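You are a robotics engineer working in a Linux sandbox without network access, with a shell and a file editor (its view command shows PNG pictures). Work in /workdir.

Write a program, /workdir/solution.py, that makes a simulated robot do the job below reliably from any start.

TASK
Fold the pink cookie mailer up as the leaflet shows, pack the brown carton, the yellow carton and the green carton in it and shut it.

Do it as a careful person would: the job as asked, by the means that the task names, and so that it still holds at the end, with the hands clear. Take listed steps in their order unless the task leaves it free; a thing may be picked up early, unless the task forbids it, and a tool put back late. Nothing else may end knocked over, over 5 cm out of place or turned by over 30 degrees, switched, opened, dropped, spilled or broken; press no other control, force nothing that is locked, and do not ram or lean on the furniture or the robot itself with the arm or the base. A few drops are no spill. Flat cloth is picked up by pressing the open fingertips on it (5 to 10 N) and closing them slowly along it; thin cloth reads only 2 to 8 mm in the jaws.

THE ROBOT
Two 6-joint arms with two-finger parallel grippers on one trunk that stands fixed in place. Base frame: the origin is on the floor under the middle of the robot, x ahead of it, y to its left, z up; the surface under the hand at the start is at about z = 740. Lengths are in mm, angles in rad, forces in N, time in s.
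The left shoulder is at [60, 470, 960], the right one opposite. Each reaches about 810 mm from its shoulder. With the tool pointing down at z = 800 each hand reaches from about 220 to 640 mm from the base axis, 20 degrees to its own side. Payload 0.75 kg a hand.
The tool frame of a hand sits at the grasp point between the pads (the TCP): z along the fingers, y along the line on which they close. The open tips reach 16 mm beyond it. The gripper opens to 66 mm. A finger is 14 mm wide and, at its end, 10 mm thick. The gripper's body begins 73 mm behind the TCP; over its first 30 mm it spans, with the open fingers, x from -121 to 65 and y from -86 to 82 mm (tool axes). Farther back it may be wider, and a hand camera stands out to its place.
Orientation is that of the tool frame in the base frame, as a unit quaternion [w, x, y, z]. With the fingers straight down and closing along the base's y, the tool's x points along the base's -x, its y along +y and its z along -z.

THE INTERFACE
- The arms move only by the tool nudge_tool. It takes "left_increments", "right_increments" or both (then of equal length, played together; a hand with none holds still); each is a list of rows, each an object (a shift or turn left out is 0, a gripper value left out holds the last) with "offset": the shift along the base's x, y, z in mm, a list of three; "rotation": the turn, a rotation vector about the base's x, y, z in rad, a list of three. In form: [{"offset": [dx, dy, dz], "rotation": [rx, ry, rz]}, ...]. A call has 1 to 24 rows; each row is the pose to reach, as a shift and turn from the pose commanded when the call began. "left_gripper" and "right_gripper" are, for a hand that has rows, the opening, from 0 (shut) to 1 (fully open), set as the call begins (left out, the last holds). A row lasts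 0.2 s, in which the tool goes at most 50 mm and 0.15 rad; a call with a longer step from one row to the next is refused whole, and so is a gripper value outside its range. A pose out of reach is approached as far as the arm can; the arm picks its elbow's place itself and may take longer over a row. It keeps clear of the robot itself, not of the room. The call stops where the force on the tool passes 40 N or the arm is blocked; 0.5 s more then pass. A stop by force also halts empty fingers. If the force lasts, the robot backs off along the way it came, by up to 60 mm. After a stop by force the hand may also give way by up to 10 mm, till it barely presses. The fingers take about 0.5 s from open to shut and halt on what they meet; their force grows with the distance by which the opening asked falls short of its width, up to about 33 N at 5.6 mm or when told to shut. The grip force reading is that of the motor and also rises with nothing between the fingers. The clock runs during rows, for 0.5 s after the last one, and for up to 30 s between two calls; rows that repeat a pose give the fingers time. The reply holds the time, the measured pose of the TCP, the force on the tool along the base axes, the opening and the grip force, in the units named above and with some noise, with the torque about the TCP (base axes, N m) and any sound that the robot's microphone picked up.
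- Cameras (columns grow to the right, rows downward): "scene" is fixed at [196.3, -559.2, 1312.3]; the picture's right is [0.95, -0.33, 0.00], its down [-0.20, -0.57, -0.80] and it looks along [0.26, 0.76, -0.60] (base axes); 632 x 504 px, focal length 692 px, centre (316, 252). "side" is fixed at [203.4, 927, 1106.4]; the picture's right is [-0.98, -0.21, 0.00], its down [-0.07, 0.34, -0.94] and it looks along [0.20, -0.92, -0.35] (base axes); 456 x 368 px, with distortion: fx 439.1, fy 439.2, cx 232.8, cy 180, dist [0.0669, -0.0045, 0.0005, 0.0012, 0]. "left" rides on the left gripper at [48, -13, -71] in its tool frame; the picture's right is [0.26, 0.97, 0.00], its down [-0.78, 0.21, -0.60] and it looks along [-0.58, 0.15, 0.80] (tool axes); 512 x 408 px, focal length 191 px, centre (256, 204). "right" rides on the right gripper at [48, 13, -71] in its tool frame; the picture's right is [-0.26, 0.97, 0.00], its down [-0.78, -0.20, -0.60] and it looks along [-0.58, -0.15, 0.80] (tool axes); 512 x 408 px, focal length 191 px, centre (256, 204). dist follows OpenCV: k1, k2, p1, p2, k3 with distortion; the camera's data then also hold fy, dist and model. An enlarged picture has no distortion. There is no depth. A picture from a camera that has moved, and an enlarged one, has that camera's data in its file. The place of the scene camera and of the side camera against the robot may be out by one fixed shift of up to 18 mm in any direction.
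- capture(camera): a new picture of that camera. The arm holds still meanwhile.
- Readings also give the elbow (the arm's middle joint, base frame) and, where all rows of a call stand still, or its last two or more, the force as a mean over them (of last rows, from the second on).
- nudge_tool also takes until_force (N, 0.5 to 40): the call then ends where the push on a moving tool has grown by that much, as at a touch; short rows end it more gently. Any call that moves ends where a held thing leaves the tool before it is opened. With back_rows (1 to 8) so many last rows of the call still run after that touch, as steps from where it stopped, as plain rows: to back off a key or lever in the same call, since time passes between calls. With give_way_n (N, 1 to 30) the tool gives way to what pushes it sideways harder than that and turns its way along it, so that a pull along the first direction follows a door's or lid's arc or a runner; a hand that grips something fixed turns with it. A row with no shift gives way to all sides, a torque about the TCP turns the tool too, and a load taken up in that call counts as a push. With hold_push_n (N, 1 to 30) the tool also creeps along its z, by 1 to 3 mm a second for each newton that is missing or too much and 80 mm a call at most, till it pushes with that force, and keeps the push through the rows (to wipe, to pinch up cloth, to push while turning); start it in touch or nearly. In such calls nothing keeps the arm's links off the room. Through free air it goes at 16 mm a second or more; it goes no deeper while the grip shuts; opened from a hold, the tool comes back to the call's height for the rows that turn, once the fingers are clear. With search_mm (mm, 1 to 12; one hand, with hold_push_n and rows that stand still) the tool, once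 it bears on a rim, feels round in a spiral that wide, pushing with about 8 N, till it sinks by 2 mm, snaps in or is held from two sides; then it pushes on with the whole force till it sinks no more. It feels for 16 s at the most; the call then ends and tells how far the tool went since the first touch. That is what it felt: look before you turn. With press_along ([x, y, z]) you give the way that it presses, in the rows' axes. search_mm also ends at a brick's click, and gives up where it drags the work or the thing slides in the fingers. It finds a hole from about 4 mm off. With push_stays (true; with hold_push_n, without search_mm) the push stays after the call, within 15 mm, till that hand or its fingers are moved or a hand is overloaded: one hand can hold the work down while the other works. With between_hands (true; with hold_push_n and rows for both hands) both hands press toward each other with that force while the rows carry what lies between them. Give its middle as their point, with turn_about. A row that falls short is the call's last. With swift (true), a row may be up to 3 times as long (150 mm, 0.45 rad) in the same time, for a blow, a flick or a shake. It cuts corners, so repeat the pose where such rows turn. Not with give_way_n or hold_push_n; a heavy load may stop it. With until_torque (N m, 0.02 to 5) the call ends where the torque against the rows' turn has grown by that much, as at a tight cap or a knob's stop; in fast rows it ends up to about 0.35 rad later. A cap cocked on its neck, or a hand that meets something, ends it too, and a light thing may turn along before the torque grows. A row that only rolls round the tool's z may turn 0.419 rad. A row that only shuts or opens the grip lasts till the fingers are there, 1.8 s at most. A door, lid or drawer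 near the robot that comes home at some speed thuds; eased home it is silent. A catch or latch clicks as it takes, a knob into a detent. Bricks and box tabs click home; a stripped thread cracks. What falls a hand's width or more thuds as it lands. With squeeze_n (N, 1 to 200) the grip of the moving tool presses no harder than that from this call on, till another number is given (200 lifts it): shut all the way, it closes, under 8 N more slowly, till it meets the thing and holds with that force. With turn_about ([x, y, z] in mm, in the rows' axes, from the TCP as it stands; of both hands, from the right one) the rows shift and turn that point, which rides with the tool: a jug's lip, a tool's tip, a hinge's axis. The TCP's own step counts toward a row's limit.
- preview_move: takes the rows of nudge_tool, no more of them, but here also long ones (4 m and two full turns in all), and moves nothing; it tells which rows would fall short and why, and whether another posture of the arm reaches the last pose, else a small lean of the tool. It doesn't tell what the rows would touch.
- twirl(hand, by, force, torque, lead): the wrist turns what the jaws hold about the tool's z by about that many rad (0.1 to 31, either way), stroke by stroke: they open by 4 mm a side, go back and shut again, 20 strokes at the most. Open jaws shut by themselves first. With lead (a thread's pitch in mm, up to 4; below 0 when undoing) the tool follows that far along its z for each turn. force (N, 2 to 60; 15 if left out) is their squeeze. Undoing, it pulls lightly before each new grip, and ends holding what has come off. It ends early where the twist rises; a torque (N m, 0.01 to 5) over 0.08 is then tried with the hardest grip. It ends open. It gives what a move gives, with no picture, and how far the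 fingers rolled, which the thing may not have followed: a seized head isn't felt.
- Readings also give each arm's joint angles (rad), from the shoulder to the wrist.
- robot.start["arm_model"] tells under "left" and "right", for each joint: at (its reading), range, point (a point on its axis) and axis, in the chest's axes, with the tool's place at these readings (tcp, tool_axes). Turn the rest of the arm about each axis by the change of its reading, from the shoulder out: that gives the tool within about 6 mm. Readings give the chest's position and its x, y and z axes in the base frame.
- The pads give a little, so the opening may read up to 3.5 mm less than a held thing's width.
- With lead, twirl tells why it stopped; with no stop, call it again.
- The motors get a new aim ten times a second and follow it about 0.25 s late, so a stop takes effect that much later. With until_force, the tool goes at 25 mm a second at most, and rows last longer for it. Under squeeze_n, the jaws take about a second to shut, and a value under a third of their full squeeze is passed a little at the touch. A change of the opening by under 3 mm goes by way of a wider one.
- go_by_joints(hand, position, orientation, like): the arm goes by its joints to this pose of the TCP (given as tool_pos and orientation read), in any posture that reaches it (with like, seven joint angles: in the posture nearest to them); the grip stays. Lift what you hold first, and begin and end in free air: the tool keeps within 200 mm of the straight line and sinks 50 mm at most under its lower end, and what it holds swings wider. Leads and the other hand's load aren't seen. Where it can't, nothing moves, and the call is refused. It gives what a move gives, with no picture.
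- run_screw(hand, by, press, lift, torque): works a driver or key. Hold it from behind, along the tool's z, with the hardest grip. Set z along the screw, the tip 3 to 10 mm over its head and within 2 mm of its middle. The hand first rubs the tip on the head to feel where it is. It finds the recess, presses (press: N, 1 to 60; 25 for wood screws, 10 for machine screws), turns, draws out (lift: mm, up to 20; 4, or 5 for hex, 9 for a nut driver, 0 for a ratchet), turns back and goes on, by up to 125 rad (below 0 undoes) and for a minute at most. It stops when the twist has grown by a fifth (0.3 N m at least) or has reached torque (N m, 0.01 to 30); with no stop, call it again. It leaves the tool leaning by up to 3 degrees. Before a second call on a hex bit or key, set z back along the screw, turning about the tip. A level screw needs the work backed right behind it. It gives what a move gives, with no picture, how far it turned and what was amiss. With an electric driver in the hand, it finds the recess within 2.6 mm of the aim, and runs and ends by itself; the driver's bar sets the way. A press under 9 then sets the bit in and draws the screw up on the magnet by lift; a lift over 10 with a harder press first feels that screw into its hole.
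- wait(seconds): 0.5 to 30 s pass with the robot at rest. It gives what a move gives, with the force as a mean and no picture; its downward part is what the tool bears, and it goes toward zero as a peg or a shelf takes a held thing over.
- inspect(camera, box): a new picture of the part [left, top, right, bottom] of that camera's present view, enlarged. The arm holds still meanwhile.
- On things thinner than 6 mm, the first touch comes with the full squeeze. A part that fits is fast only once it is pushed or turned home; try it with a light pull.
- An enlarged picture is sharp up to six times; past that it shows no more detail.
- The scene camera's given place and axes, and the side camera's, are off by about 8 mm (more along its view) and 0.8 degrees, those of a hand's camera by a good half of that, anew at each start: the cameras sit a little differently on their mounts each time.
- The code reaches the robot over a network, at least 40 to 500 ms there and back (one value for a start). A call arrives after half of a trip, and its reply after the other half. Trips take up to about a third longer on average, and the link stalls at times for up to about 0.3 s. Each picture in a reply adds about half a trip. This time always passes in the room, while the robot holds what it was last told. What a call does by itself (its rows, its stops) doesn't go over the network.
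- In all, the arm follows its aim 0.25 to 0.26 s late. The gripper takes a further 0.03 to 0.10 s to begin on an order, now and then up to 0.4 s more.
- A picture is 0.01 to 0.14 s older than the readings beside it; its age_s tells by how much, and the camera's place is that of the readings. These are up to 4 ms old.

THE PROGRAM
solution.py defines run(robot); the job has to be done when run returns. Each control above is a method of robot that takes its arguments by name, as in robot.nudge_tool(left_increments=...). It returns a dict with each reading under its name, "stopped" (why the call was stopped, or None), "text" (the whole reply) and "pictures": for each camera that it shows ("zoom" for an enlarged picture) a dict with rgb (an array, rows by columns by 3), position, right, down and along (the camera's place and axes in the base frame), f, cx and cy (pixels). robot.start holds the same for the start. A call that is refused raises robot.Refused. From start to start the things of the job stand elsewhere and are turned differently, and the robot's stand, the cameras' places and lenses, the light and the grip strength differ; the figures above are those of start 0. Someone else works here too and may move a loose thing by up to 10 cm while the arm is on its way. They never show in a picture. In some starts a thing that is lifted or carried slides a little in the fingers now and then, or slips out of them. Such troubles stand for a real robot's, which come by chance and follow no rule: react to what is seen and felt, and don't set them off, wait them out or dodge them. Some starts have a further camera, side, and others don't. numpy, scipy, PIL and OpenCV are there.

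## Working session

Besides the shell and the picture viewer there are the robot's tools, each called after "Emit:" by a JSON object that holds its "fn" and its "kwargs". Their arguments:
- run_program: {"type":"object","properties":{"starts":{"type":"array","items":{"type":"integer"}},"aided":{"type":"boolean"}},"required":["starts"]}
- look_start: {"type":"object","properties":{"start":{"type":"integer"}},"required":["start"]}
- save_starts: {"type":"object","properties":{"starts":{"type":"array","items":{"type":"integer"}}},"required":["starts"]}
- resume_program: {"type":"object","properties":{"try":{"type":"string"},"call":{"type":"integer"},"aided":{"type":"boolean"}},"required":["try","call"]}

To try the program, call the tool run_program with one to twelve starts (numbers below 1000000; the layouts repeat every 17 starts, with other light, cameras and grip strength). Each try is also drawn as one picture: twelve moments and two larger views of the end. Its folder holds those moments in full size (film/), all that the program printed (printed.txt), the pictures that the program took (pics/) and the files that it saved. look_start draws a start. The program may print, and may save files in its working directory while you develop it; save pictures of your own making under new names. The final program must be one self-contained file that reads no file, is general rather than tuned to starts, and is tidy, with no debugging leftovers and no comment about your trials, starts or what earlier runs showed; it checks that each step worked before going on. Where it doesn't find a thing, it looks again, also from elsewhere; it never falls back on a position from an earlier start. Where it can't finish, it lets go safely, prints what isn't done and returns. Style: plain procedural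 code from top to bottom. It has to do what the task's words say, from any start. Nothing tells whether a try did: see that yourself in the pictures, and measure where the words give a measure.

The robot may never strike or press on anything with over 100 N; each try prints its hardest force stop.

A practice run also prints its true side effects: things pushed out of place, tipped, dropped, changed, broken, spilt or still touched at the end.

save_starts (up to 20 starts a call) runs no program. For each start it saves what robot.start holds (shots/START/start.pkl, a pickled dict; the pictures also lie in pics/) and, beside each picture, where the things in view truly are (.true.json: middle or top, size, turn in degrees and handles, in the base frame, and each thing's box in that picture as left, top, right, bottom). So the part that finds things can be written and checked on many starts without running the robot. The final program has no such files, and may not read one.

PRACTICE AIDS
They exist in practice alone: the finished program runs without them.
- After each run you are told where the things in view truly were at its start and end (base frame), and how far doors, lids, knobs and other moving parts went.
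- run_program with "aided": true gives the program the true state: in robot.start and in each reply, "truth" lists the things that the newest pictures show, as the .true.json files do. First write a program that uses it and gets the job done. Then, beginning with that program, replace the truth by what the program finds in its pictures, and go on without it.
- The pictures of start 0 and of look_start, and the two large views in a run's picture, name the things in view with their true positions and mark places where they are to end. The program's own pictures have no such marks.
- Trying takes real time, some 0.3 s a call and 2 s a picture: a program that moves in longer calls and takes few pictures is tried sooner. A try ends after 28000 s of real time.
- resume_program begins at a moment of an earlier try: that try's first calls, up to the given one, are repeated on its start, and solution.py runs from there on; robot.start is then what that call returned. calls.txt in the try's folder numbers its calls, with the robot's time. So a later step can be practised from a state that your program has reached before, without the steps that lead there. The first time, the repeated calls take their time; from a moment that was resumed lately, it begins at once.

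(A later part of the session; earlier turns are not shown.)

Emit:
{"fn": "run_program", "kwargs": {"starts": [21,22,25,26,30,31,32,33], "aided": true}}

```text
start 21: the program ran to its end; ended at 1345 s after 627 calls; force stops 0; side effects: none; picture: runs/112_start21/film.png
truly, at the start (base frame, mm): pink cookie mailer middle [336.0, 144.0, 741.0], turned -115.0 degrees; brown carton middle [392.0, -70.0, 754.0], turned -112.0 degrees; pink cookie mailer inside top [340.0, 142.0, 743.0], turned -115.0 degrees; yellow carton middle [255.0, -121.0, 754.0], turned 94.0 degrees; green carton middle [455.0, -193.0, 754.0], turned 18.0 degrees; pink cookie mailer left outer wall middle [387.0, 255.0, 741.0], turned to -0.0 degrees (shut 90.0, open 0.0); pink cookie mailer back wall middle [409.0, 110.0, 741.0], turned to -0.0 degrees (shut 90.0, open 0.0); pink cookie mailer left back ear middle [455.0, 213.0, 741.0], turned to 0.0 degrees (shut 90.0, open 0.0); pink cookie mailer left wall top middle [401.0, 285.0, 741.0], turned to -0.0 degrees (shut 90.0, open 0.0); pink cookie mailer front wall middle [263.0, 178.0, 741.0], turned to 0.0 degrees (shut 90.0, open 0.0); pink cookie mailer left front ear middle [311.0, 279.0, 741.0], turned to -0.0 degrees (shut 90.0, open 0.0); pink cookie mailer left inner wall middle [414.0, 313.0, 741.0], turned to -0.0 degrees (shut 90.0, open 0.0); pink cookie mailer left lid wing middle [524.0, 171.0, 741.0], turned to 0.0 degrees (shut 90.0, open 0.0); pink cookie mailer lid middle [481.0, 77.0, 741.0], turned to -0.0 degrees (shut 90.0, open 0.0); pink cookie mailer right back ear middle [361.0, 9.0, 741.0], turned to 0.0 degrees (shut 90.0, open 0.0); pink cookie mailer right outer wall middle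 [285.0, 33.0, 741.0], turned to -0.0 degrees (shut 90.0, open 0.0)
truly, at the end (base frame, mm): pink cookie mailer middle [388.0, -4.0, 741.0], turned -102.0 degrees; brown carton middle [400.0, 50.0, 757.0], turned 77.0 degrees; pink cookie mailer inside top [392.0, -4.0, 743.0], turned -102.0 degrees; green carton middle [395.0, -5.0, 757.0], turned -102.0 degrees; yellow flower disc middle [288.0, -336.0, 760.0], turned -90.0 degrees; orange star disc middle [368.0, -336.0, 760.0], turned -90.0 degrees; wooden disc rest middle [368.0, -336.0, 749.0], turned -90.0 degrees; blue clover disc middle [448.0, -336.0, 760.0], turned -90.0 degrees; press foot ring middle [328.0, -461.0, 752.0], turned -90.0 degrees; clear press barrel middle [498.0, -416.0, 787.0], turned -90.0 degrees; pink cookie mailer right wall top middle [370.0, -92.0, 799.0], turned to 92.1 degrees (shut 90.0, open 0.0); red press knob middle [543.0, -336.0, 754.0], turned -90.0 degrees; pink cookie mailer left wall top middle [407.0, 85.0, 800.0], turned to 87.7 degrees (shut 90.0, open 0.0); press plunger middle [498.0, -501.0, 785.0], turned -90.0 degrees; pink cookie mailer right lid wing middle [370.0, -74.0, 797.0], turned to 116.2 degrees (shut 90.0, open 0.0); pink cookie mailer right outer wall middle [369.0, -95.0, 771.0], turned to 89.5 degrees (shut 90.0, open 0.0)
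truly, parts that move: pink cookie mailer left outer wall turns from 90 (shut) to 0 (open) degrees: -0 at the start, -0.3 to 90.4 on the way, 89.5 at the end; pink cookie mailer back wall turns from 90 (shut) to 0 (open) degrees: -0 at the start, -0 to 91.6 on the way, 91.3 at the end; pink cookie mailer left back ear turns from 90 (shut) to 0 (open) degrees: 0 at the start, 0 to 143.9 on the way, 89.5 at the end; pink cookie mailer left wall top turns from 90 (shut) to 0 (open) degrees: -0 at the start, -0 to 98.1 on the way, 87.7 at the end; pink cookie mailer front wall turns from 90 (shut) to 0 (open) degrees: 0 at the start, -15.5 to 143.5 on the way, 90 at the end; pink cookie mailer left front ear turns from 90 (shut) to 0 (open) degrees: -0 at the start, -34.9 to 149.3 on the way, 89.4 at the end; pink cookie mailer left inner wall turns from 90 (shut) to 0 (open) degrees: -0 at the start, -0 to 110.7 on the way, 91.5 at the end; pink cookie mailer left lid wing turns from 90 (shut) to 0 (open) degrees: 0 at the start, 0 to 170.7 on the way, 116.2 at the end
cal 48 138.3 [337.  146.2 -24.4] ['scene', 'side'] off [1.  2.2] 0.6
114 t278  [337 146 -24] > slide_blank
133 t320 lfe=3 [322 136  22] > rfb
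208 t492 front=41 back=71 lfe=-0 rw=3 [390  21   6] > crease_front
   226 track True lfe -3/-18
226 t542 front=86 [409  27  15] > fold_ears left
   237 track True lfe -4/-18
255 t615 back=75 tuck=3 lfe=88 lbe=85 rt=3 [378  17   0] > fold_ears right
285 t690 rfe=89 rbe=85 [377  22   0] > shut_side left
336 t783 back=87 lbe=90 lo=90 lt=90 li=87 [375  24   0] > shut_side right
385 t878 front=90 rbe=90 ro=90 rt=91 ri=87 [378  18  -1] > pack brown
   408 held [ 3.8 45.5 34. ] tilt 1 tip [ 2.1 47.1 31.7] w38.7 slide 0
424 t949  [376  18  -2] > pack yellow
   447 held [ 10.2 -46.9  32. ] tilt 1 tip [  7.6 -45.1  32.3] w38.6 slide -3
463 t1016  [377  19  -1] > pack green
   494 held [ 8.7 -1.7 30. ] tilt 1 tip [ 3.7 -0.8 30.3] w38.8 slide -1
504 t1091 lt=85 [377  19  -1] > fold_flaps left
543 t1181 tuck=57 lw=102 lt=88 li=90 rw=0 [378  18  -2] > fold_flaps right
572 t1241 rw=102 [386   2  -8] > lower_lid
586 t1272 back=91 lid=26 [385  -2 -14] > lead_tuck_in
   626 track True lid 89/71 tuck 85/104 lw 99/116 rw 104/116
    64/115 66/106 66/106 68/105 68/105 68/104 71/104
The mailer is folded, packed and shut.
END 627 t1344 real 02:06+2112 pics 203 cpu 23 | front=90 back=92 lid=89 tuck=85 lfe=90 lbe=90 lw=99 lo=90 lt=89 li=90 rfe=90 rbe=90 rw=104 ro=92 rt=89 ri=90 [388.8  -2.1 -11.7]

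start 22: the program ran to its end; ended at 792 s after 422 calls; force stops 1, the hardest at 40 N; side effects: none; picture: runs/112_start22/film.png
truly, at the start (base frame, mm): pink cookie mailer middle [363.0, 147.0, 741.0], turned -102.0 degrees; brown carton middle [431.0, -146.0, 754.0], turned -90.0 degrees; pink cookie mailer inside top [367.0, 147.0, 743.0], turned -102.0 degrees; yellow carton middle [532.0, -99.0, 754.0], turned -154.0 degrees; green carton middle [478.0, -259.0, 754.0], turned -8.0 degrees; pink cookie mailer front wall middle [285.0, 165.0, 741.0], turned to 0.0 degrees (shut 90.0, open 0.0); pink cookie mailer right front ear middle [262.0, 55.0, 741.0], turned to -0.0 degrees (shut 90.0, open 0.0); pink cookie mailer right outer wall middle [337.0, 28.0, 741.0], turned to -0.0 degrees (shut 90.0, open 0.0); pink cookie mailer back wall middle [442.0, 130.0, 741.0], turned to -0.0 degrees (shut 90.0, open 0.0); pink cookie mailer right inner wall middle [323.0, -35.0, 741.0], turned to -0.0 degrees (shut 90.0, open 0.0); pink cookie mailer left front ear middle [310.0, 274.0, 741.0], turned to -0.0 degrees (shut 90.0, open 0.0); pink cookie mailer right wall top middle [330.0, -4.0, 741.0], turned to -0.0 degrees (shut 90.0, open 0.0); pink cookie mailer left outer wall middle [389.0, 267.0, 741.0], turned to -0.0 degrees (shut 90.0, open 0.0); pink cookie mailer right back ear middle [416.0, 21.0, 741.0], turned to 0.0 degrees (shut 90.0, open 0.0); pink cookie mailer left back ear middle [464.0, 240.0, 741.0], turned to 0.0 degrees (shut 90.0, open 0.0); pink cookie mailer left wall top middle [396.0, 299.0, 741.0], turned to -0.0 degrees (shut 90.0, open 0.0)
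truly, at the end (base frame, mm): pink cookie mailer middle [357.0, 19.0, 741.0], turned -89.0 degrees; brown carton middle [380.0, -252.0, 754.0], turned -90.0 degrees; pink cookie mailer inside top [361.0, 19.0, 743.0], turned -89.0 degrees; yellow carton middle [555.0, -252.0, 754.0], turned -90.0 degrees; green carton middle [478.0, -259.0, 754.0], turned -8.0 degrees; pink cookie mailer left lid wing middle [424.0, 123.0, 848.0], turned to 0.6 degrees (shut 90.0, open 0.0); pink cookie mailer right lid wing middle [428.0, -83.0, 848.0], turned to 0.0 degrees (shut 90.0, open 0.0); pink cookie mailer left inner wall middle [355.0, 128.0, 804.0], turned to 70.8 degrees (shut 90.0, open 0.0); pink cookie mailer tuck flap middle [437.0, 21.0, 923.0], turned to 0.3 degrees (shut 90.0, open 0.0); pink cookie mailer left wall top middle [355.0, 153.0, 787.0], turned to 35.0 degrees (shut 90.0, open 0.0); pink cookie mailer right front ear middle [326.0, -70.0, 772.0], turned to 93.0 degrees (shut 90.0, open 0.0); pink cookie mailer left front ear middle [323.0, 112.0, 771.0], turned to 81.1 degrees (shut 90.0, open 0.0); pink cookie mailer lid middle [426.0, 20.0, 848.0], turned to 1.4 degrees (shut 90.0, open 0.0); pink cookie mailer left outer wall middle [355.0, 132.0, 763.0], turned to 47.0 degrees (shut 90.0, open 0.0); pink cookie mailer right back ear middle [393.0, -72.0, 772.0], turned to 85.1 degrees (shut 90.0, open 0.0); pink cookie mailer left back ear middle [390.0, 113.0, 772.0], turned to 80.7 degrees (shut 90.0, open 0.0)
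truly, parts that move: pink cookie mailer front wall turns from 90 (shut) to 0 (open) degrees: 0 at the start, -14.1 to 139.9 on the way, 83 at the end; pink cookie mailer right front ear turns from 90 (shut) to 0 (open) degrees: -0 at the start, -7.1 to 160.6 on the way, 93 at the end; pink cookie mailer right outer wall turns from 90 (shut) to 0 (open) degrees: -0 at the start, -2.2 to 1 on the way, 0.7 at the end; pink cookie mailer back wall turns from 90 (shut) to 0 (open) degrees: -0 at the start, -0 to 91.2 on the way, 80.2 at the end; pink cookie mailer right inner wall turns from 90 (shut) to 0 (open) degrees: -0 at the start, -0 to 0.4 on the way, 0.1 at the end; pink cookie mailer left front ear turns from 90 (shut) to 0 (open) degrees: -0 at the start, -40.2 to 145.5 on the way, 81.1 at the end; pink cookie mailer right wall top turns from 90 (shut) to 0 (open) degrees: -0 at the start, -0.4 to 0.3 on the way, 0.2 at the end; pink cookie mailer left outer wall turns from 90 (shut) to 0 (open) degrees: -0 at the start, -0.8 to 91.6 on the way, 47 at the end
cal 49 111.5 [368.7 148.1 -12.2] ['scene', 'side'] off [5.7 1.1] -0.2
96 t206  [369 148 -12] > slide_blank
115 t242  [331 138  21] > rfb
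   STOP 131 t276 scoop_front:1507<raise_front_and_back:1541 l tip[   
raise_front_and_back: stopped in row 16 (left hand): the force on the tool passed its limit at 40 N (the readings are from after the stop); the commanded pose is now the measured one
145 t296 front=13 [342 146  23] > slide_blank
164 t327 lfe=5 rfe=3 [320 136  25] > rfb
225 t445 front=38 back=70 lfe=-2 [394  21   6] > crease_front
243 t489 front=84 lfe=-20 rfe=-1 [413  25  16] > fold_ears left
273 t553 back=74 lfe=85 lbe=82 [377  21   1] > fold_ears right
303 t618 rfe=95 rbe=87 [375  19  -1] > shut_side left
   365 track True lt 118/36 li -2/69
365 t708 back=80 lo=43 lt=118 [366  19   1] > shut_side left
422 t792 lo=47 lt=43 li=64 [363  21   1] > shut_side left
END 422 t792 real 02:06+1413 pics 122 cpu 19 | front=83 back=80 lfe=82 lbe=81 lo=47 lt=43 li=64 rfe=94 rbe=87 rt=3 [362.7  20.9   1.3]

start 25: the program ran to its end; ended at 1275 s after 637 calls; force stops 0; side effects: none; picture: runs/112_start25/film.png
truly, at the start (base frame, mm): pink cookie mailer middle [377.0, 93.0, 741.0], turned -64.0 degrees; brown carton middle [342.0, -130.0, 754.0], turned 79.0 degrees; pink cookie mailer inside top [380.0, 95.0, 743.0], turned -64.0 degrees; yellow carton middle [573.0, -59.0, 754.0], turned -37.0 degrees; green carton middle [549.0, -219.0, 754.0], turned -20.0 degrees; orange star disc middle [418.0, -386.0, 760.0], turned -90.0 degrees; blue clover disc middle [498.0, -386.0, 760.0], turned -90.0 degrees; wooden disc rest middle [418.0, -386.0, 749.0], turned -90.0 degrees; yellow flower disc middle [338.0, -386.0, 760.0], turned -90.0 degrees; pink cookie mailer front wall middle [305.0, 59.0, 741.0], turned to 0.0 degrees (shut 90.0, open 0.0); pink cookie mailer left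 front ear middle [257.0, 160.0, 741.0], turned to -0.0 degrees (shut 90.0, open 0.0); clear press barrel middle [548.0, -466.0, 787.0], turned -90.0 degrees; red press knob middle [593.0, -386.0, 754.0], turned -90.0 degrees; pink cookie mailer right inner wall middle [458.0, -74.0, 741.0], turned to -0.0 degrees (shut 90.0, open 0.0); pink cookie mailer left outer wall middle [323.0, 204.0, 741.0], turned to -0.0 degrees (shut 90.0, open 0.0); pink cookie mailer left wall top middle [309.0, 233.0, 741.0], turned to -0.0 degrees (shut 90.0, open 0.0)
truly, at the end (base frame, mm): pink cookie mailer middle [380.0, 4.0, 741.0], turned -100.0 degrees; brown carton middle [397.0, 58.0, 757.0], turned 81.0 degrees; yellow carton middle [381.0, -53.0, 757.0], turned 82.0 degrees; green carton middle [386.0, 4.0, 757.0], turned -99.0 degrees; yellow flower disc middle [338.0, -386.0, 760.0], turned -90.0 degrees; orange star disc middle [418.0, -386.0, 760.0], turned -90.0 degrees; wooden disc rest middle [418.0, -386.0, 749.0], turned -90.0 degrees; blue clover disc middle [498.0, -386.0, 760.0], turned -90.0 degrees; press foot ring middle [378.0, -511.0, 752.0], turned -90.0 degrees; pink cookie mailer right wall top middle [365.0, -85.0, 799.0], turned to 92.1 degrees (shut 90.0, open 0.0); pink cookie mailer left wall top middle [396.0, 93.0, 799.0], turned to 93.0 degrees (shut 90.0, open 0.0); pink cookie mailer right lid wing middle [364.0, -69.0, 798.0], turned to 109.9 degrees (shut 90.0, open 0.0); clear press barrel middle [548.0, -466.0, 787.0], turned -90.0 degrees; pink cookie mailer right outer wall middle [365.0, -88.0, 771.0], turned to 89.5 degrees (shut 90.0, open 0.0); pink cookie mailer left lid wing middle [389.0, 78.0, 798.0], turned to 109.9 degrees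 (shut 90.0, open 0.0); pink cookie mailer right inner wall middle [366.0, -81.0, 771.0], turned to 87.1 degrees (shut 90.0, open 0.0)
truly, parts that move: pink cookie mailer front wall turns from 90 (shut) to 0 (open) degrees: 0 at the start, -12.9 to 144.9 on the way, 89.3 at the end; pink cookie mailer left front ear turns from 90 (shut) to 0 (open) degrees: -0 at the start, -18.9 to 154.9 on the way, 89.4 at the end; pink cookie mailer right inner wall turns from 90 (shut) to 0 (open) degrees: -0 at the start, -0 to 110.7 on the way, 87.1 at the end; pink cookie mailer left outer wall turns from 90 (shut) to 0 (open) degrees: -0 at the start, -0.9 to 90.4 on the way, 89.5 at the end; pink cookie mailer left wall top turns from 90 (shut) to 0 (open) degrees: -0 at the start, -0 to 99.1 on the way, 93 at the end; pink cookie mailer left inner wall turns from 90 (shut) to 0 (open) degrees: -0 at the start, -0.1 to 110.4 on the way, 86.3 at the end; pink cookie mailer left back ear turns from 90 (shut) to 0 (open) degrees: 0 at the start, 0 to 137.8 on the way, 89.5 at the end; pink cookie mailer left lid wing turns from 90 (shut) to 0 (open) degrees: 0 at the start, 0 to 170.3 on the way, 109.9 at the end
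cal 49 124.6 [387.7  90.6  25. ] ['scene', 'side'] off [10.7 -2.4] -1.0
set_aside: the brown carton isn't in the fingers
134 t328  [388  91  25] > slide_blank
154 t370 lfe=5 lbe=3 [322 135  25] > rfb
216 t501 front=35 back=71 lfe=0 [395  25   5] > crease_front
234 t548 front=86 lfe=-5 lbe=0 lw=4 rfe=-8 [415  27  15] > fold_ears left
263 t615 back=75 lfe=92 lbe=82 lw=0 [376  23   0] > fold_ears right
294 t686 rfe=89 rbe=83 [378  19  -1] > shut_side left
346 t774 back=89 lbe=91 lo=91 lt=91 li=87 [379  22  -1] > shut_side right
395 t859 front=91 rbe=90 ro=89 rt=90 ri=89 [379  19   0] > pack brown
   417 held [ 8.4 46.7 32. ] tilt 0 tip [ 3.4 45.5 30.6] w38.9 slide 0
433 t921 lt=88 li=91 [378  23  -1] > pack yellow
   457 held [  4.5 -43.7  26. ] tilt 1 tip [  1.5 -43.8  29.7] w38.9 slide -1
473 t983 li=88 rw=3 [378  16   0] > pack green
   502 held [ 5.2 -0.2 28. ] tilt 0 tip [ 2.7 -0.7 30.3] w38.9 slide -1
512 t1040  [379  16   0] > fold_flaps left
552 t1124 back=84 tuck=55 lw=99 lt=91 rw=-3 [378  11  -1] > fold_flaps right
580 t1176 rw=99 [387   6  -7] > lower_lid
594 t1205 back=91 lid=26 [386  -1 -13] > lead_tuck_in
   636 track True lid 91/69 tuck 84/104 lw 100/110
    64/111 65/106 65/106 68/104 68/104 68/104 69/104
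The mailer is folded, packed and shut.
END 637 t1275 real 02:06+2008 pics 204 cpu 24 | front=90 back=91 lid=91 tuck=84 lfe=90 lbe=90 lw=100 lo=91 lt=90 li=90 rfe=91 rbe=91 rw=101 ro=91 rt=89 ri=90 [391.3   1.1 -10.3]

start 26: the program ran to its end; ended at 1489 s after 825 calls; force stops 1, the hardest at 40 N; side effects: none; picture: runs/112_start26/film.png
truly, at the start (base frame, mm): pink cookie mailer middle [251.0, 62.0, 741.0], turned -101.0 degrees; brown carton middle [323.0, -202.0, 754.0], turned -5.0 degrees; pink cookie mailer inside top [254.0, 61.0, 743.0], turned -101.0 degrees; yellow carton middle [525.0, -94.0, 754.0], turned 89.0 degrees; green carton middle [419.0, -224.0, 754.0], turned -177.0 degrees; blue clover disc middle [398.0, -486.0, 760.0], turned -90.0 degrees; red press knob middle [493.0, -486.0, 754.0], turned -90.0 degrees; orange star disc middle [318.0, -486.0, 760.0], turned -90.0 degrees; clear press barrel middle [448.0, -566.0, 787.0], turned -90.0 degrees; wooden disc rest middle [318.0, -486.0, 749.0], turned -90.0 degrees; pink cookie mailer back wall middle [330.0, 47.0, 741.0], turned to -0.0 degrees (shut 90.0, open 0.0); pink cookie mailer left outer wall middle [273.0, 182.0, 741.0], turned to -0.0 degrees (shut 90.0, open 0.0); pink cookie mailer left back ear middle [349.0, 158.0, 741.0], turned to 0.0 degrees (shut 90.0, open 0.0); pink cookie mailer front wall middle [172.0, 77.0, 741.0], turned to 0.0 degrees (shut 90.0, open 0.0); pink cookie mailer left wall top middle [279.0, 214.0, 741.0], turned to -0.0 degrees (shut 90.0, open 0.0); pink cookie mailer left front ear middle [194.0, 187.0, 741.0], turned to -0.0 degrees (shut 90.0, open 0.0)
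truly, at the end (base frame, mm): pink cookie mailer middle [383.0, -2.0, 741.0], turned -103.0 degrees; pink cookie mailer inside top [387.0, -3.0, 743.0], turned -103.0 degrees; yellow carton middle [382.0, -51.0, 757.0], turned 77.0 degrees; green carton middle [392.0, -1.0, 757.0], turned -102.0 degrees; orange star disc middle [318.0, -486.0, 760.0], turned -90.0 degrees; yellow flower disc middle [238.0, -486.0, 760.0], turned -90.0 degrees; blue clover disc middle [398.0, -486.0, 760.0], turned -90.0 degrees; wooden disc rest middle [318.0, -486.0, 749.0], turned -90.0 degrees; folded green t-shirt middle [321.0, 560.0, 771.0], turned -89.0 degrees; pink cookie mailer right wall top middle [363.0, -90.0, 799.0], turned to 90.6 degrees (shut 90.0, open 0.0); folded green t-shirt middle [313.0, 552.0, 750.0], turned -91.0 degrees; red press knob middle [493.0, -486.0, 754.0], turned -90.0 degrees; pink cookie mailer left wall top middle [403.0, 86.0, 800.0], turned to 86.4 degrees (shut 90.0, open 0.0); clear press barrel middle [448.0, -566.0, 787.0], turned -90.0 degrees; pink cookie mailer right outer wall middle [363.0, -93.0, 771.0], turned to 89.5 degrees (shut 90.0, open 0.0); pink cookie mailer left front ear middle [373.0, 92.0, 770.0], turned to 89.4 degrees (shut 90.0, open 0.0)
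truly, parts that move: pink cookie mailer back wall turns from 90 (shut) to 0 (open) degrees: -0 at the start, -0 to 92 on the way, 91.3 at the end; pink cookie mailer left outer wall turns from 90 (shut) to 0 (open) degrees: -0 at the start, -0.7 to 90.5 on the way, 89.5 at the end; pink cookie mailer left back ear turns from 90 (shut) to 0 (open) degrees: 0 at the start, 0 to 147.6 on the way, 89.5 at the end; pink cookie mailer front wall turns from 90 (shut) to 0 (open) degrees: 0 at the start, -15.8 to 141.8 on the way, 87.2 at the end; pink cookie mailer left wall top turns from 90 (shut) to 0 (open) degrees: -0 at the start, -0 to 96.2 on the way, 86.4 at the end; pink cookie mailer left front ear turns from 90 (shut) to 0 (open) degrees: -0 at the start, -35.5 to 157.3 on the way, 89.4 at the end; pink cookie mailer left inner wall turns from 90 (shut) to 0 (open) degrees: -0 at the start, -0.1 to 111.3 on the way, 92.8 at the end; pink cookie mailer lid turns from 90 (shut) to 0 (open) degrees: -0 at the start, -9.6 to 91.4 on the way, 91.3 at the end
cal 47 98.5 [257.6  61.3 -10.4] ['scene', 'side'] off [ 6.6 -0.7] 0.6
113 t237  [258  61 -10] > slide_blank
   127 track False
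138 t282  [290 113   9] > slide_blank
157 t316  [321 134  23] > rfb
223 t451  [333 136  27] > rfb
   STOP 262 t528 scoop_front:1502<raise_front_and_back:1541 l tip[   
raise_front_and_back: stopped in row 8 (left hand): the force on the tool passed its limit at 40 N (the readings are from after the stop); the commanded pose is now the measured one
276 t548  [349 136  31] > slide_blank
295 t582  [319 134  26] > rfb
370 t728 front=38 back=71 [393  24   5] > crease_front
388 t772 front=84 lfe=-18 [412  29  14] > fold_ears left
417 t836 lfe=92 lbe=85 [377  17   1] > fold_ears right
446 t896 back=75 lt=3 rfe=90 rbe=80 [378  22   0] > shut_side left
497 t970 back=90 lbe=90 lo=90 lt=90 li=87 rt=4 [377  22   0] > shut_side right
563 t1070 front=89 back=86 rbe=91 ro=90 rt=92 ri=84 [377  13  -2] > pack brown
   585 held [ 7.4 47.5 29. ] tilt 1 tip [ 3.  46.5 31.2] w38.9 slide -1
601 t1126 ri=87 [376  16  -3] > pack yellow
   622 held [  9.1 -45.2  30. ] tilt 0 tip [  7.2 -46.6  30.7] w39.0 slide -3
638 t1175 lt=94 [377  15  -2] > pack green
   672 held [ 8.2  0.5 33. ] tilt 1 tip [ 4.1 -0.3 33.8] w38.7 slide -1
682 t1244 lt=90 [377  -1  -1] > fold_flaps left
724 t1324 tuck=56 lw=100 [375  19   0] > fold_flaps right
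754 t1374 rw=102 [383   0  -8] > lower_lid
768 t1401 back=91 lid=26 [384  -4 -15] > lead_tuck_in
   810 track True tuck 113/101 lw 102/122
    63/114 65/105 65/105 68/103 68/103 69/103 73/101
810 t1453 lid=74 tuck=113 li=90 ri=90 [388  -2 -13] > press_lid
   824 track True lw 102/151
The mailer is folded, packed and shut.
END 825 t1489 real 02:06+2440 pics 267 cpu 39 | front=88 back=92 lid=91 tuck=84 lfe=91 lbe=90 lw=102 lo=90 lt=93 li=89 rfe=90 rbe=90 rw=100 ro=90 rt=98 ri=91 [388.   -1.9 -12.6]

start 30: the program ran to its end; ended at 1172 s after 713 calls; force stops 1, the hardest at 40 N; side effects: none; picture: runs/112_start30/film.png
truly, at the start (base frame, mm): pink cookie mailer middle [403.0, 130.0, 741.0], turned -128.0 degrees; brown carton middle [333.0, -163.0, 754.0], turned -83.0 degrees; pink cookie mailer inside top [406.0, 127.0, 743.0], turned -128.0 degrees; yellow carton middle [443.0, -191.0, 754.0], turned 20.0 degrees; green carton middle [592.0, -176.0, 754.0], turned 14.0 degrees; pink cookie mailer front wall middle [339.0, 179.0, 741.0], turned to 0.0 degrees (shut 90.0, open 0.0); pink cookie mailer right front ear middle [272.0, 89.0, 741.0], turned to -0.0 degrees (shut 90.0, open 0.0); orange star disc middle [418.0, -386.0, 760.0], turned -90.0 degrees; pink cookie mailer right outer wall middle [328.0, 33.0, 741.0], turned to -0.0 degrees (shut 90.0, open 0.0); blue clover disc middle [498.0, -386.0, 760.0], turned -90.0 degrees; yellow flower disc middle [338.0, -386.0, 760.0], turned -90.0 degrees; wooden disc rest middle [418.0, -386.0, 749.0], turned -90.0 degrees; pink cookie mailer left front ear middle [409.0, 267.0, 741.0], turned to -0.0 degrees (shut 90.0, open 0.0); pink cookie mailer right wall top middle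 [308.0, 7.0, 741.0], turned to -0.0 degrees (shut 90.0, open 0.0); pink cookie mailer back wall middle [467.0, 80.0, 741.0], turned to -0.0 degrees (shut 90.0, open 0.0); pink cookie mailer left outer wall middle [478.0, 227.0, 741.0], turned to -0.0 degrees (shut 90.0, open 0.0)
truly, at the end (base frame, mm): pink cookie mailer middle [387.0, -5.0, 741.0], turned -98.0 degrees; brown carton middle [401.0, 46.0, 757.0], turned 81.0 degrees; green carton middle [390.0, -9.0, 757.0], turned 83.0 degrees; yellow flower disc middle [338.0, -386.0, 760.0], turned -90.0 degrees; orange star disc middle [418.0, -386.0, 760.0], turned -90.0 degrees; wooden disc rest middle [418.0, -386.0, 749.0], turned -90.0 degrees; blue clover disc middle [498.0, -386.0, 760.0], turned -90.0 degrees; press foot ring middle [378.0, -511.0, 752.0], turned -90.0 degrees; pink cookie mailer right wall top middle [374.0, -95.0, 800.0], turned to 86.5 degrees (shut 90.0, open 0.0); pink cookie mailer right lid wing middle [372.0, -82.0, 800.0], turned to 99.2 degrees (shut 90.0, open 0.0); pink cookie mailer left wall top middle [400.0, 84.0, 800.0], turned to 83.5 degrees (shut 90.0, open 0.0); pink cookie mailer right outer wall middle [374.0, -98.0, 771.0], turned to 89.5 degrees (shut 90.0, open 0.0); pink cookie mailer right front ear middle [342.0, -90.0, 772.0], turned to 89.4 degrees (shut 90.0, open 0.0); clear press barrel middle [548.0, -466.0, 787.0], turned -90.0 degrees; pink cookie mailer right inner wall middle [375.0, -91.0, 772.0], turned to 92.8 degrees (shut 90.0, open 0.0); pink cookie mailer left lid wing middle [394.0, 74.0, 800.0], turned to 97.9 degrees (shut 90.0, open 0.0)
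truly, parts that move: pink cookie mailer front wall turns from 90 (shut) to 0 (open) degrees: 0 at the start, -15.9 to 140.9 on the way, 83.1 at the end; pink cookie mailer right front ear turns from 90 (shut) to 0 (open) degrees: -0 at the start, -9.2 to 143.5 on the way, 89.4 at the end; pink cookie mailer right outer wall turns from 90 (shut) to 0 (open) degrees: -0 at the start, -2 to 90.4 on the way, 89.5 at the end; pink cookie mailer left front ear turns from 90 (shut) to 0 (open) degrees: -0 at the start, -32.7 to 147.2 on the way, 89.4 at the end; pink cookie mailer right wall top turns from 90 (shut) to 0 (open) degrees: -0 at the start, -0.3 to 99 on the way, 86.5 at the end; pink cookie mailer back wall turns from 90 (shut) to 0 (open) degrees: -0 at the start, -0 to 91.3 on the way, 91.3 at the end; pink cookie mailer left outer wall turns from 90 (shut) to 0 (open) degrees: -0 at the start, -0.6 to 90.4 on the way, 89.5 at the end; pink cookie mailer left wall top turns from 90 (shut) to 0 (open) degrees: -0 at the start, -0 to 90.7 on the way, 83.5 at the end
cal 45 99.0 [402.6 130.2 -36.8] ['scene', 'side'] off [-0.4  0.2] 1.2
91 t178  [403 130 -37] > slide_blank
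111 t218 lfe=4 [335 136  14] > slide_blank
130 t252  [322 135  24] > rfb
   STOP 146 t283 scoop_front:1507<raise_front_and_back:1541 l tip[   
raise_front_and_back: stopped in row 13 (left hand): the force on the tool passed its limit at 40 N (the readings are from after the stop); the commanded pose is now the measured one
160 t302 front=11 [334 142  25] > rfb
221 t411 front=34 back=71 lfe=-0 [395  23   5] > crease_front
239 t454 front=84 lfe=-15 [415  27  15] > fold_ears left
268 t514 back=74 lfe=86 lbe=84 [377  20   1] > fold_ears right
297 t573 rfe=84 rbe=82 [375  22  -1] > shut_side left
348 t645 back=89 lfe=90 lbe=90 lo=92 lt=89 li=88 rt=3 [379  23  -1] > shut_side right
400 t721 front=89 rfe=89 rbe=90 ro=90 rt=88 ri=90 [379  18  -1] > pack brown
   422 held [ 6.1 43.7 29. ] tilt 1 tip [ 4.1 45.9 32.2] w38.7 slide 0
438 t776  [378  19  -2] > pack yellow
   461 held [  7.8 -47.7  27. ] tilt 0 tip [  2.2 -45.8  31.6] w38.7 slide 1
477 t827  [377  19  -1] > pack green
505 t868  [377  19  -1] > pack green
   539 held [ 3.7 -3.2 25. ] tilt 1 tip [ 2.4 -1.3 29.6] w38.6 slide 0
549 t925  [377  24  -2] > fold_flaps left
590 t999 back=82 tuck=57 lw=100 [374  19   0] > fold_flaps right
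618 t1045 rw=103 [386   2  -8] > lower_lid
632 t1070 back=92 lid=24 rw=100 [389  -1 -13] > lead_tuck_in
    63/113 64/104 65/104 68/101 68/101 68/101 65/100
672 t1116 front=84 lid=38 tuck=65 [387  -8 -10] > lead_tuck_in
   712 track True lid 98/66 tuck 80/99
    66/111 66/99 66/99 68/99 68/99 68/99 66/99
The mailer is folded, packed and shut.
END 713 t1172 real 02:06+1909 pics 244 cpu 32 | front=83 back=91 lid=98 tuck=80 lfe=90 lbe=91 lw=101 lo=91 lt=89 li=89 rfe=91 rbe=90 rw=101 ro=90 rt=88 ri=90 [390.4  -4.1  -7.5]

start 31: the program ran to its end; ended at 1460 s after 648 calls; force stops 1, the hardest at 40 N; side effects: none; picture: runs/112_start31/film.png
truly, at the start (base frame, mm): pink cookie mailer middle [331.0, 133.0, 741.0], turned -111.0 degrees; brown carton middle [431.0, -188.0, 754.0], turned -133.0 degrees; pink cookie mailer inside top [335.0, 131.0, 743.0], turned -111.0 degrees; yellow carton middle [548.0, -126.0, 754.0], turned -36.0 degrees; green carton middle [317.0, -140.0, 754.0], turned 71.0 degrees; pink cookie mailer right lid wing middle [444.0, -20.0, 741.0], turned to 0.0 degrees (shut 90.0, open 0.0); pink cookie mailer right back ear middle [365.0, 0.0, 741.0], turned to 0.0 degrees (shut 90.0, open 0.0); orange star disc middle [368.0, -336.0, 760.0], turned -90.0 degrees; pink cookie mailer right inner wall middle [265.0, -41.0, 741.0], turned to -0.0 degrees (shut 90.0, open 0.0); blue clover disc middle [448.0, -336.0, 760.0], turned -90.0 degrees; wooden disc rest middle [368.0, -336.0, 749.0], turned -90.0 degrees; pink cookie mailer right wall top middle [276.0, -12.0, 741.0], turned to -0.0 degrees (shut 90.0, open 0.0); yellow flower disc middle [288.0, -336.0, 760.0], turned -90.0 degrees; pink cookie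 mailer right outer wall middle [287.0, 18.0, 741.0], turned to -0.0 degrees (shut 90.0, open 0.0); red press knob middle [543.0, -336.0, 754.0], turned -90.0 degrees; pink cookie mailer right front ear middle [217.0, 56.0, 741.0], turned to -0.0 degrees (shut 90.0, open 0.0)
truly, at the end (base frame, mm): pink cookie mailer middle [387.0, -1.0, 741.0], turned -101.0 degrees; brown carton middle [405.0, 50.0, 757.0], turned 79.0 degrees; yellow carton middle [387.0, -58.0, 757.0], turned -106.0 degrees; green carton middle [395.0, -3.0, 757.0], turned -100.0 degrees; yellow flower disc middle [288.0, -336.0, 760.0], turned -90.0 degrees; orange star disc middle [368.0, -336.0, 760.0], turned -90.0 degrees; wooden disc rest middle [368.0, -336.0, 749.0], turned -90.0 degrees; blue clover disc middle [448.0, -336.0, 760.0], turned -90.0 degrees; press foot ring middle [328.0, -461.0, 752.0], turned -90.0 degrees; clear press barrel middle [498.0, -416.0, 787.0], turned -90.0 degrees; pink cookie mailer right wall top middle [370.0, -90.0, 799.0], turned to 92.3 degrees (shut 90.0, open 0.0); pink cookie mailer left wall top middle [405.0, 87.0, 800.0], turned to 86.2 degrees (shut 90.0, open 0.0); red press knob middle [543.0, -336.0, 754.0], turned -90.0 degrees; pink cookie mailer right lid wing middle [369.0, -72.0, 797.0], turned to 114.1 degrees (shut 90.0, open 0.0); pink cookie mailer left front ear middle [376.0, 93.0, 769.0], turned to 89.4 degrees (shut 90.0, open 0.0); pink cookie mailer right outer wall middle [369.0, -93.0, 771.0], turned to 89.5 degrees (shut 90.0, open 0.0)
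truly, parts that move: pink cookie mailer right lid wing turns from 90 (shut) to 0 (open) degrees: 0 at the start, -0.4 to 169.7 on the way, 114.1 at the end; pink cookie mailer right back ear turns from 90 (shut) to 0 (open) degrees: 0 at the start, -3.5 to 140.1 on the way, 89.5 at the end; pink cookie mailer right inner wall turns from 90 (shut) to 0 (open) degrees: -0 at the start, -0 to 110.4 on the way, 87 at the end; pink cookie mailer right wall top turns from 90 (shut) to 0 (open) degrees: -0 at the start, -0.2 to 99.2 on the way, 92.3 at the end; pink cookie mailer right outer wall turns from 90 (shut) to 0 (open) degrees: -0 at the start, -2 to 90.4 on the way, 89.5 at the end; pink cookie mailer right front ear turns from 90 (shut) to 0 (open) degrees: -0 at the start, -10.5 to 146.4 on the way, 89.4 at the end; pink cookie mailer left front ear turns from 90 (shut) to 0 (open) degrees: -0 at the start, -38.3 to 149.1 on the way, 89.4 at the end; pink cookie mailer left inner wall turns from 90 (shut) to 0 (open) degrees: -0 at the start, -0 to 110.8 on the way, 93.1 at the end
cal 47 138.7 [332.  134.3 -20.2] ['scene', 'side'] off [1.  1.3] 0.8
114 t307  [332 134 -20] > slide_blank
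133 t350 lfe=3 [321 137  23] > rfb
   STOP 150 t392 scoop_front:1507<raise_front_and_back:1541 l tip[   
raise_front_and_back: stopped in row 12 (left hand): the force on the tool passed its limit at 40 N (the readings are from after the stop); the commanded pose is now the measured one
164 t415 front=5 [333 139  24] > rfb
225 t558 front=37 back=70 lfe=-1 [397  18   7] > crease_front
243 t611 front=84 lfe=-19 [417  24  16] > fold_ears left
272 t688 lfe=87 lbe=86 rt=3 [377  19   0] > fold_ears right
301 t762 back=77 rfe=86 rbe=83 [377  23  -1] > shut_side left
351 t859 back=88 lbe=91 lo=92 lt=88 li=89 [376  27  -1] > shut_side right
400 t958 front=90 rfe=91 rbe=90 ro=90 rt=91 ri=87 [377  16  -1] > pack brown
   424 held [ 7.7 45.4 30. ] tilt 1 tip [ 3.8 46.6 33.5] w39.0 slide 0
440 t1035  [378  17  -2] > pack yellow
   461 held [  7.3 -45.6  30. ] tilt 0 tip [  4.1 -44.6  31.1] w39.0 slide -2
477 t1102  [377  15  -1] > pack green
   509 held [ 9.7 -1.5 27. ] tilt 1 tip [ 5.7 -0.2 30.8] w38.4 slide -2
519 t1182 lfe=90 [378  10  -1] > fold_flaps left
563 t1286 back=85 tuck=56 lw=101 [373  17   0] > fold_flaps right
593 t1351 rw=100 [385   2  -8] > lower_lid
607 t1384 back=92 lid=23 tuck=59 [384  -1 -13] > lead_tuck_in
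   647 track True lid 91/70 tuck 85/103 lw 101/114 rw 101/114
    63/113 65/106 65/106 68/104 68/104 68/104 70/103
The mailer is folded, packed and shut.
END 648 t1460 real 02:06+2261 pics 209 cpu 22 | front=90 back=91 lid=91 tuck=85 lfe=91 lbe=91 lw=101 lo=92 lt=92 li=90 rfe=90 rbe=90 rw=101 ro=90 rt=90 ri=90 [388.5   1.6 -10.7]

start 32: the program ran to its end; ended at 143 s after 81 calls; force stops 0; side effects: none; picture: runs/112_start32/film.png
truly, at the start (base frame, mm): pink cookie mailer middle [301.0, 122.0, 741.0], turned -79.0 degrees; brown carton middle [436.0, -82.0, 754.0], turned 89.0 degrees; pink cookie mailer inside top [305.0, 123.0, 743.0], turned -79.0 degrees; yellow carton middle [402.0, -206.0, 754.0], turned 61.0 degrees; green carton middle [568.0, -25.0, 754.0], turned -26.0 degrees; pink cookie mailer left back ear middle [358.0, 247.0, 741.0], turned to 0.0 degrees (shut 90.0, open 0.0); pink cookie mailer back wall middle [380.0, 137.0, 741.0], turned to -0.0 degrees (shut 90.0, open 0.0); pink cookie mailer right inner wall middle [335.0, -61.0, 741.0], turned to -0.0 degrees (shut 90.0, open 0.0); pink cookie mailer left lid wing middle [439.0, 253.0, 741.0], turned to 0.0 degrees (shut 90.0, open 0.0); pink cookie mailer lid middle [457.0, 152.0, 741.0], turned to -0.0 degrees (shut 90.0, open 0.0); pink cookie mailer right wall top middle [329.0, -30.0, 741.0], turned to -0.0 degrees (shut 90.0, open 0.0); pink cookie mailer left outer wall middle [278.0, 243.0, 741.0], turned to -0.0 degrees (shut 90.0, open 0.0); pink cookie mailer right outer wall middle [323.0, 2.0, 741.0], turned to -0.0 degrees (shut 90.0, open 0.0); pink cookie mailer left wall top middle [272.0, 275.0, 741.0], turned to -0.0 degrees (shut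 90.0, open 0.0); pink cookie mailer right front ear middle [244.0, -3.0, 741.0], turned to -0.0 degrees (shut 90.0, open 0.0); pink cookie mailer left inner wall middle [266.0, 305.0, 741.0], turned to -0.0 degrees (shut 90.0, open 0.0)
truly, at the end (base frame, mm): pink cookie mailer middle [301.0, 122.0, 741.0], turned -79.0 degrees; brown carton middle [436.0, -82.0, 754.0], turned 89.0 degrees; pink cookie mailer inside top [305.0, 123.0, 743.0], turned -79.0 degrees; yellow carton middle [402.0, -206.0, 754.0], turned 61.0 degrees; green carton middle [568.0, -25.0, 754.0], turned -26.0 degrees; yellow flower disc middle [288.0, -336.0, 760.0], turned -90.0 degrees; orange star disc middle [368.0, -336.0, 760.0], turned -90.0 degrees; wooden disc rest middle [368.0, -336.0, 749.0], turned -90.0 degrees; blue clover disc middle [448.0, -336.0, 760.0], turned -90.0 degrees; press foot ring middle [328.0, -461.0, 752.0], turned -90.0 degrees; clear press barrel middle [498.0, -416.0, 787.0], turned -90.0 degrees; red press knob middle [543.0, -336.0, 754.0], turned -90.0 degrees; folded green t-shirt middle [371.0, 710.0, 771.0], turned -89.0 degrees; pink cookie mailer left lid wing middle [439.0, 253.0, 741.0], turned to 0.0 degrees (shut 90.0, open 0.0); press plunger middle [498.0, -501.0, 785.0], turned -90.0 degrees; folded green t-shirt middle [363.0, 702.0, 750.0], turned -91.0 degrees
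truly, parts that move: pink cookie mailer left back ear turns from 90 (shut) to 0 (open) degrees: 0 at the start, 0 to 0 on the way, 0 at the end; pink cookie mailer back wall turns from 90 (shut) to 0 (open) degrees: -0 at the start, -0 to -0 on the way, -0 at the end; pink cookie mailer right inner wall turns from 90 (shut) to 0 (open) degrees: -0 at the start, -0 to -0 on the way, -0 at the end; pink cookie mailer left lid wing turns from 90 (shut) to 0 (open) degrees: 0 at the start, 0 to 0 on the way, 0 at the end; pink cookie mailer lid turns from 90 (shut) to 0 (open) degrees: -0 at the start, -0 to -0 on the way, -0 at the end; pink cookie mailer right wall top turns from 90 (shut) to 0 (open) degrees: -0 at the start, -0 to -0 on the way, -0 at the end; pink cookie mailer left outer wall turns from 90 (shut) to 0 (open) degrees: -0 at the start, -0 to -0 on the way, -0 at the end; pink cookie mailer right outer wall turns from 90 (shut) to 0 (open) degrees: -0 at the start, -0 to -0 on the way, -0 at the end
calibrate: the left camera saw too little
calibrate: the left camera saw too little
calibrate: the left camera saw too little
END 81 t143 real 02:06+219 pics 33 cpu 0 |  [590. 375.  -4.]

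start 33: the program ran to its end; ended at 1327 s after 736 calls; force stops 0; side effects: none; picture: runs/112_start33/film.png
truly, at the start (base frame, mm): pink cookie mailer middle [407.0, 256.0, 741.0], turned -102.0 degrees; brown carton middle [506.0, -246.0, 754.0], turned 155.0 degrees; pink cookie mailer inside top [411.0, 255.0, 743.0], turned -102.0 degrees; yellow carton middle [422.0, -128.0, 754.0], turned 77.0 degrees; green carton middle [465.0, 33.0, 754.0], turned -112.0 degrees; pink cookie mailer front wall middle [329.0, 272.0, 741.0], turned to 0.0 degrees (shut 90.0, open 0.0); pink cookie mailer right outer wall middle [383.0, 136.0, 741.0], turned to -0.0 degrees (shut 90.0, open 0.0); pink cookie mailer right inner wall middle [370.0, 74.0, 741.0], turned to -0.0 degrees (shut 90.0, open 0.0); pink cookie mailer back wall middle [486.0, 240.0, 741.0], turned to -0.0 degrees (shut 90.0, open 0.0); pink cookie mailer right front ear middle [307.0, 162.0, 741.0], turned to -0.0 degrees (shut 90.0, open 0.0); pink cookie mailer right back ear middle [462.0, 130.0, 741.0], turned to 0.0 degrees (shut 90.0, open 0.0); pink cookie mailer right wall top middle [376.0, 104.0, 741.0], turned to -0.0 degrees (shut 90.0, open 0.0); pink cookie mailer left outer wall middle [432.0, 376.0, 741.0], turned to -0.0 degrees (shut 90.0, open 0.0); pink cookie mailer left front ear middle [352.0, 382.0, 741.0], turned to -0.0 degrees (shut 90.0, open 0.0); pink cookie mailer lid middle [564.0, 224.0, 741.0], turned to -0.0 degrees (shut 90.0, open 0.0); pink cookie mailer left back ear middle [507.0, 350.0, 741.0], turned to 0.0 degrees (shut 90.0, open 0.0)
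truly, at the end (base frame, mm): pink cookie mailer middle [390.0, -7.0, 741.0], turned -102.0 degrees; brown carton middle [409.0, 43.0, 757.0], turned -104.0 degrees; pink cookie mailer inside top [394.0, -8.0, 743.0], turned -102.0 degrees; yellow carton middle [388.0, -56.0, 757.0], turned -101.0 degrees; green carton middle [399.0, -10.0, 757.0], turned -102.0 degrees; yellow flower disc middle [288.0, -336.0, 760.0], turned -90.0 degrees; orange star disc middle [368.0, -336.0, 760.0], turned -90.0 degrees; wooden disc rest middle [368.0, -336.0, 749.0], turned -90.0 degrees; blue clover disc middle [448.0, -336.0, 760.0], turned -90.0 degrees; press foot ring middle [328.0, -461.0, 752.0], turned -90.0 degrees; clear press barrel middle [498.0, -416.0, 787.0], turned -90.0 degrees; pink cookie mailer right wall top middle [372.0, -96.0, 799.0], turned to 92.6 degrees (shut 90.0, open 0.0); red press knob middle [543.0, -336.0, 754.0], turned -90.0 degrees; pink cookie mailer right outer wall middle [371.0, -99.0, 771.0], turned to 89.5 degrees (shut 90.0, open 0.0); press plunger middle [498.0, -501.0, 785.0], turned -90.0 degrees; pink cookie mailer left wall top middle [408.0, 81.0, 800.0], turned to 87.6 degrees (shut 90.0, open 0.0)
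truly, parts that move: pink cookie mailer front wall turns from 90 (shut) to 0 (open) degrees: 0 at the start, -17.1 to 145.2 on the way, 84.4 at the end; pink cookie mailer right outer wall turns from 90 (shut) to 0 (open) degrees: -0 at the start, -1.7 to 90.5 on the way, 89.5 at the end; pink cookie mailer right inner wall turns from 90 (shut) to 0 (open) degrees: -0 at the start, -0 to 111 on the way, 86.7 at the end; pink cookie mailer back wall turns from 90 (shut) to 0 (open) degrees: -0 at the start, -0 to 91.3 on the way, 91.3 at the end; pink cookie mailer right front ear turns from 90 (shut) to 0 (open) degrees: -0 at the start, -19.8 to 151.8 on the way, 89.4 at the end; pink cookie mailer right back ear turns from 90 (shut) to 0 (open) degrees: 0 at the start, -4.2 to 141.9 on the way, 89.5 at the end; pink cookie mailer right wall top turns from 90 (shut) to 0 (open) degrees: -0 at the start, -0.2 to 99.3 on the way, 92.6 at the end; pink cookie mailer left outer wall turns from 90 (shut) to 0 (open) degrees: -0 at the start, -0.1 to 90.5 on the way, 89.5 at the end
cal 47 147.5 [405.3 257.5 -11.4] ['scene', 'side'] off [-1.7  1.5] 0.6
set_aside: stopped in row 3 (right hand): the held thing left the tool; the commanded pose is now the measured one
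116 t296  [405 257 -11] > slide_blank
   131 track False
142 t345  [328 168  17] > slide_blank
161 t377 front=4 [322 134  24] > rfb
235 t520 front=34 back=71 [391  26   5] > crease_front
253 t564 front=87 lfe=-7 rfe=-7 [406  32  13] > fold_ears left
283 t627 back=74 lfe=84 lbe=81 [374  16   1] > fold_ears right
313 t690 rfe=85 rbe=86 [377  25   0] > shut_side left
363 t763 back=90 lfe=90 lbe=90 lo=89 lt=90 li=93 [374  24   0] > shut_side right
shut_side: stopped in row 1 (right hand): the held thing left the tool; the commanded pose is now the measured one
   398 track True rt 32/56 ri 65/42
398 t823 ro=56 rt=32 ri=65 [378  31  -1] > shut_side right
   409 track True ri 68/42
445 t888 rfe=90 rbe=90 ro=90 rt=87 ri=89 [377  21   0] > pack brown
   467 held [ 9.  42.5 28. ] tilt 1 tip [ 5.4 43.2 29. ] w38.8 slide -3
483 t943 rt=91 [374  23  -1] > pack yellow
   507 held [  8.6 -47.9  30. ] tilt 1 tip [  7.5 -46.1  28.9] w39.0 slide -5
523 t998 li=83 [374  26  -1] > pack green
   557 held [10.7 -4.1 33. ] tilt 1 tip [ 5.9 -2.  31.7] w38.9 slide -2
567 t1059 li=90 [375  21   0] > fold_flaps left
607 t1136 back=85 tuck=56 lw=99 [374  20   0] > fold_flaps right
637 t1188 rw=98 [384   8  -8] > lower_lid
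651 t1215 front=91 back=92 lid=23 [384   5 -14] > lead_tuck_in
    66/112 65/106 65/106 68/104 68/104 68/104 67/103
693 t1268 front=87 lid=40 tuck=67 [382  -7 -14] > lead_tuck_in
    68/106 66/101 66/101 88/91 88/91 91/88 91/88
The mailer is folded, packed and shut.
END 736 t1327 real 02:06+2190 pics 245 cpu 39 | front=85 back=92 lid=100 tuck=96 lfe=90 lbe=90 lw=98 lo=90 lt=84 li=89 rfe=90 rbe=90 rw=97 ro=89 rt=99 ri=89 [388.9  -7.6 -11.5]
```

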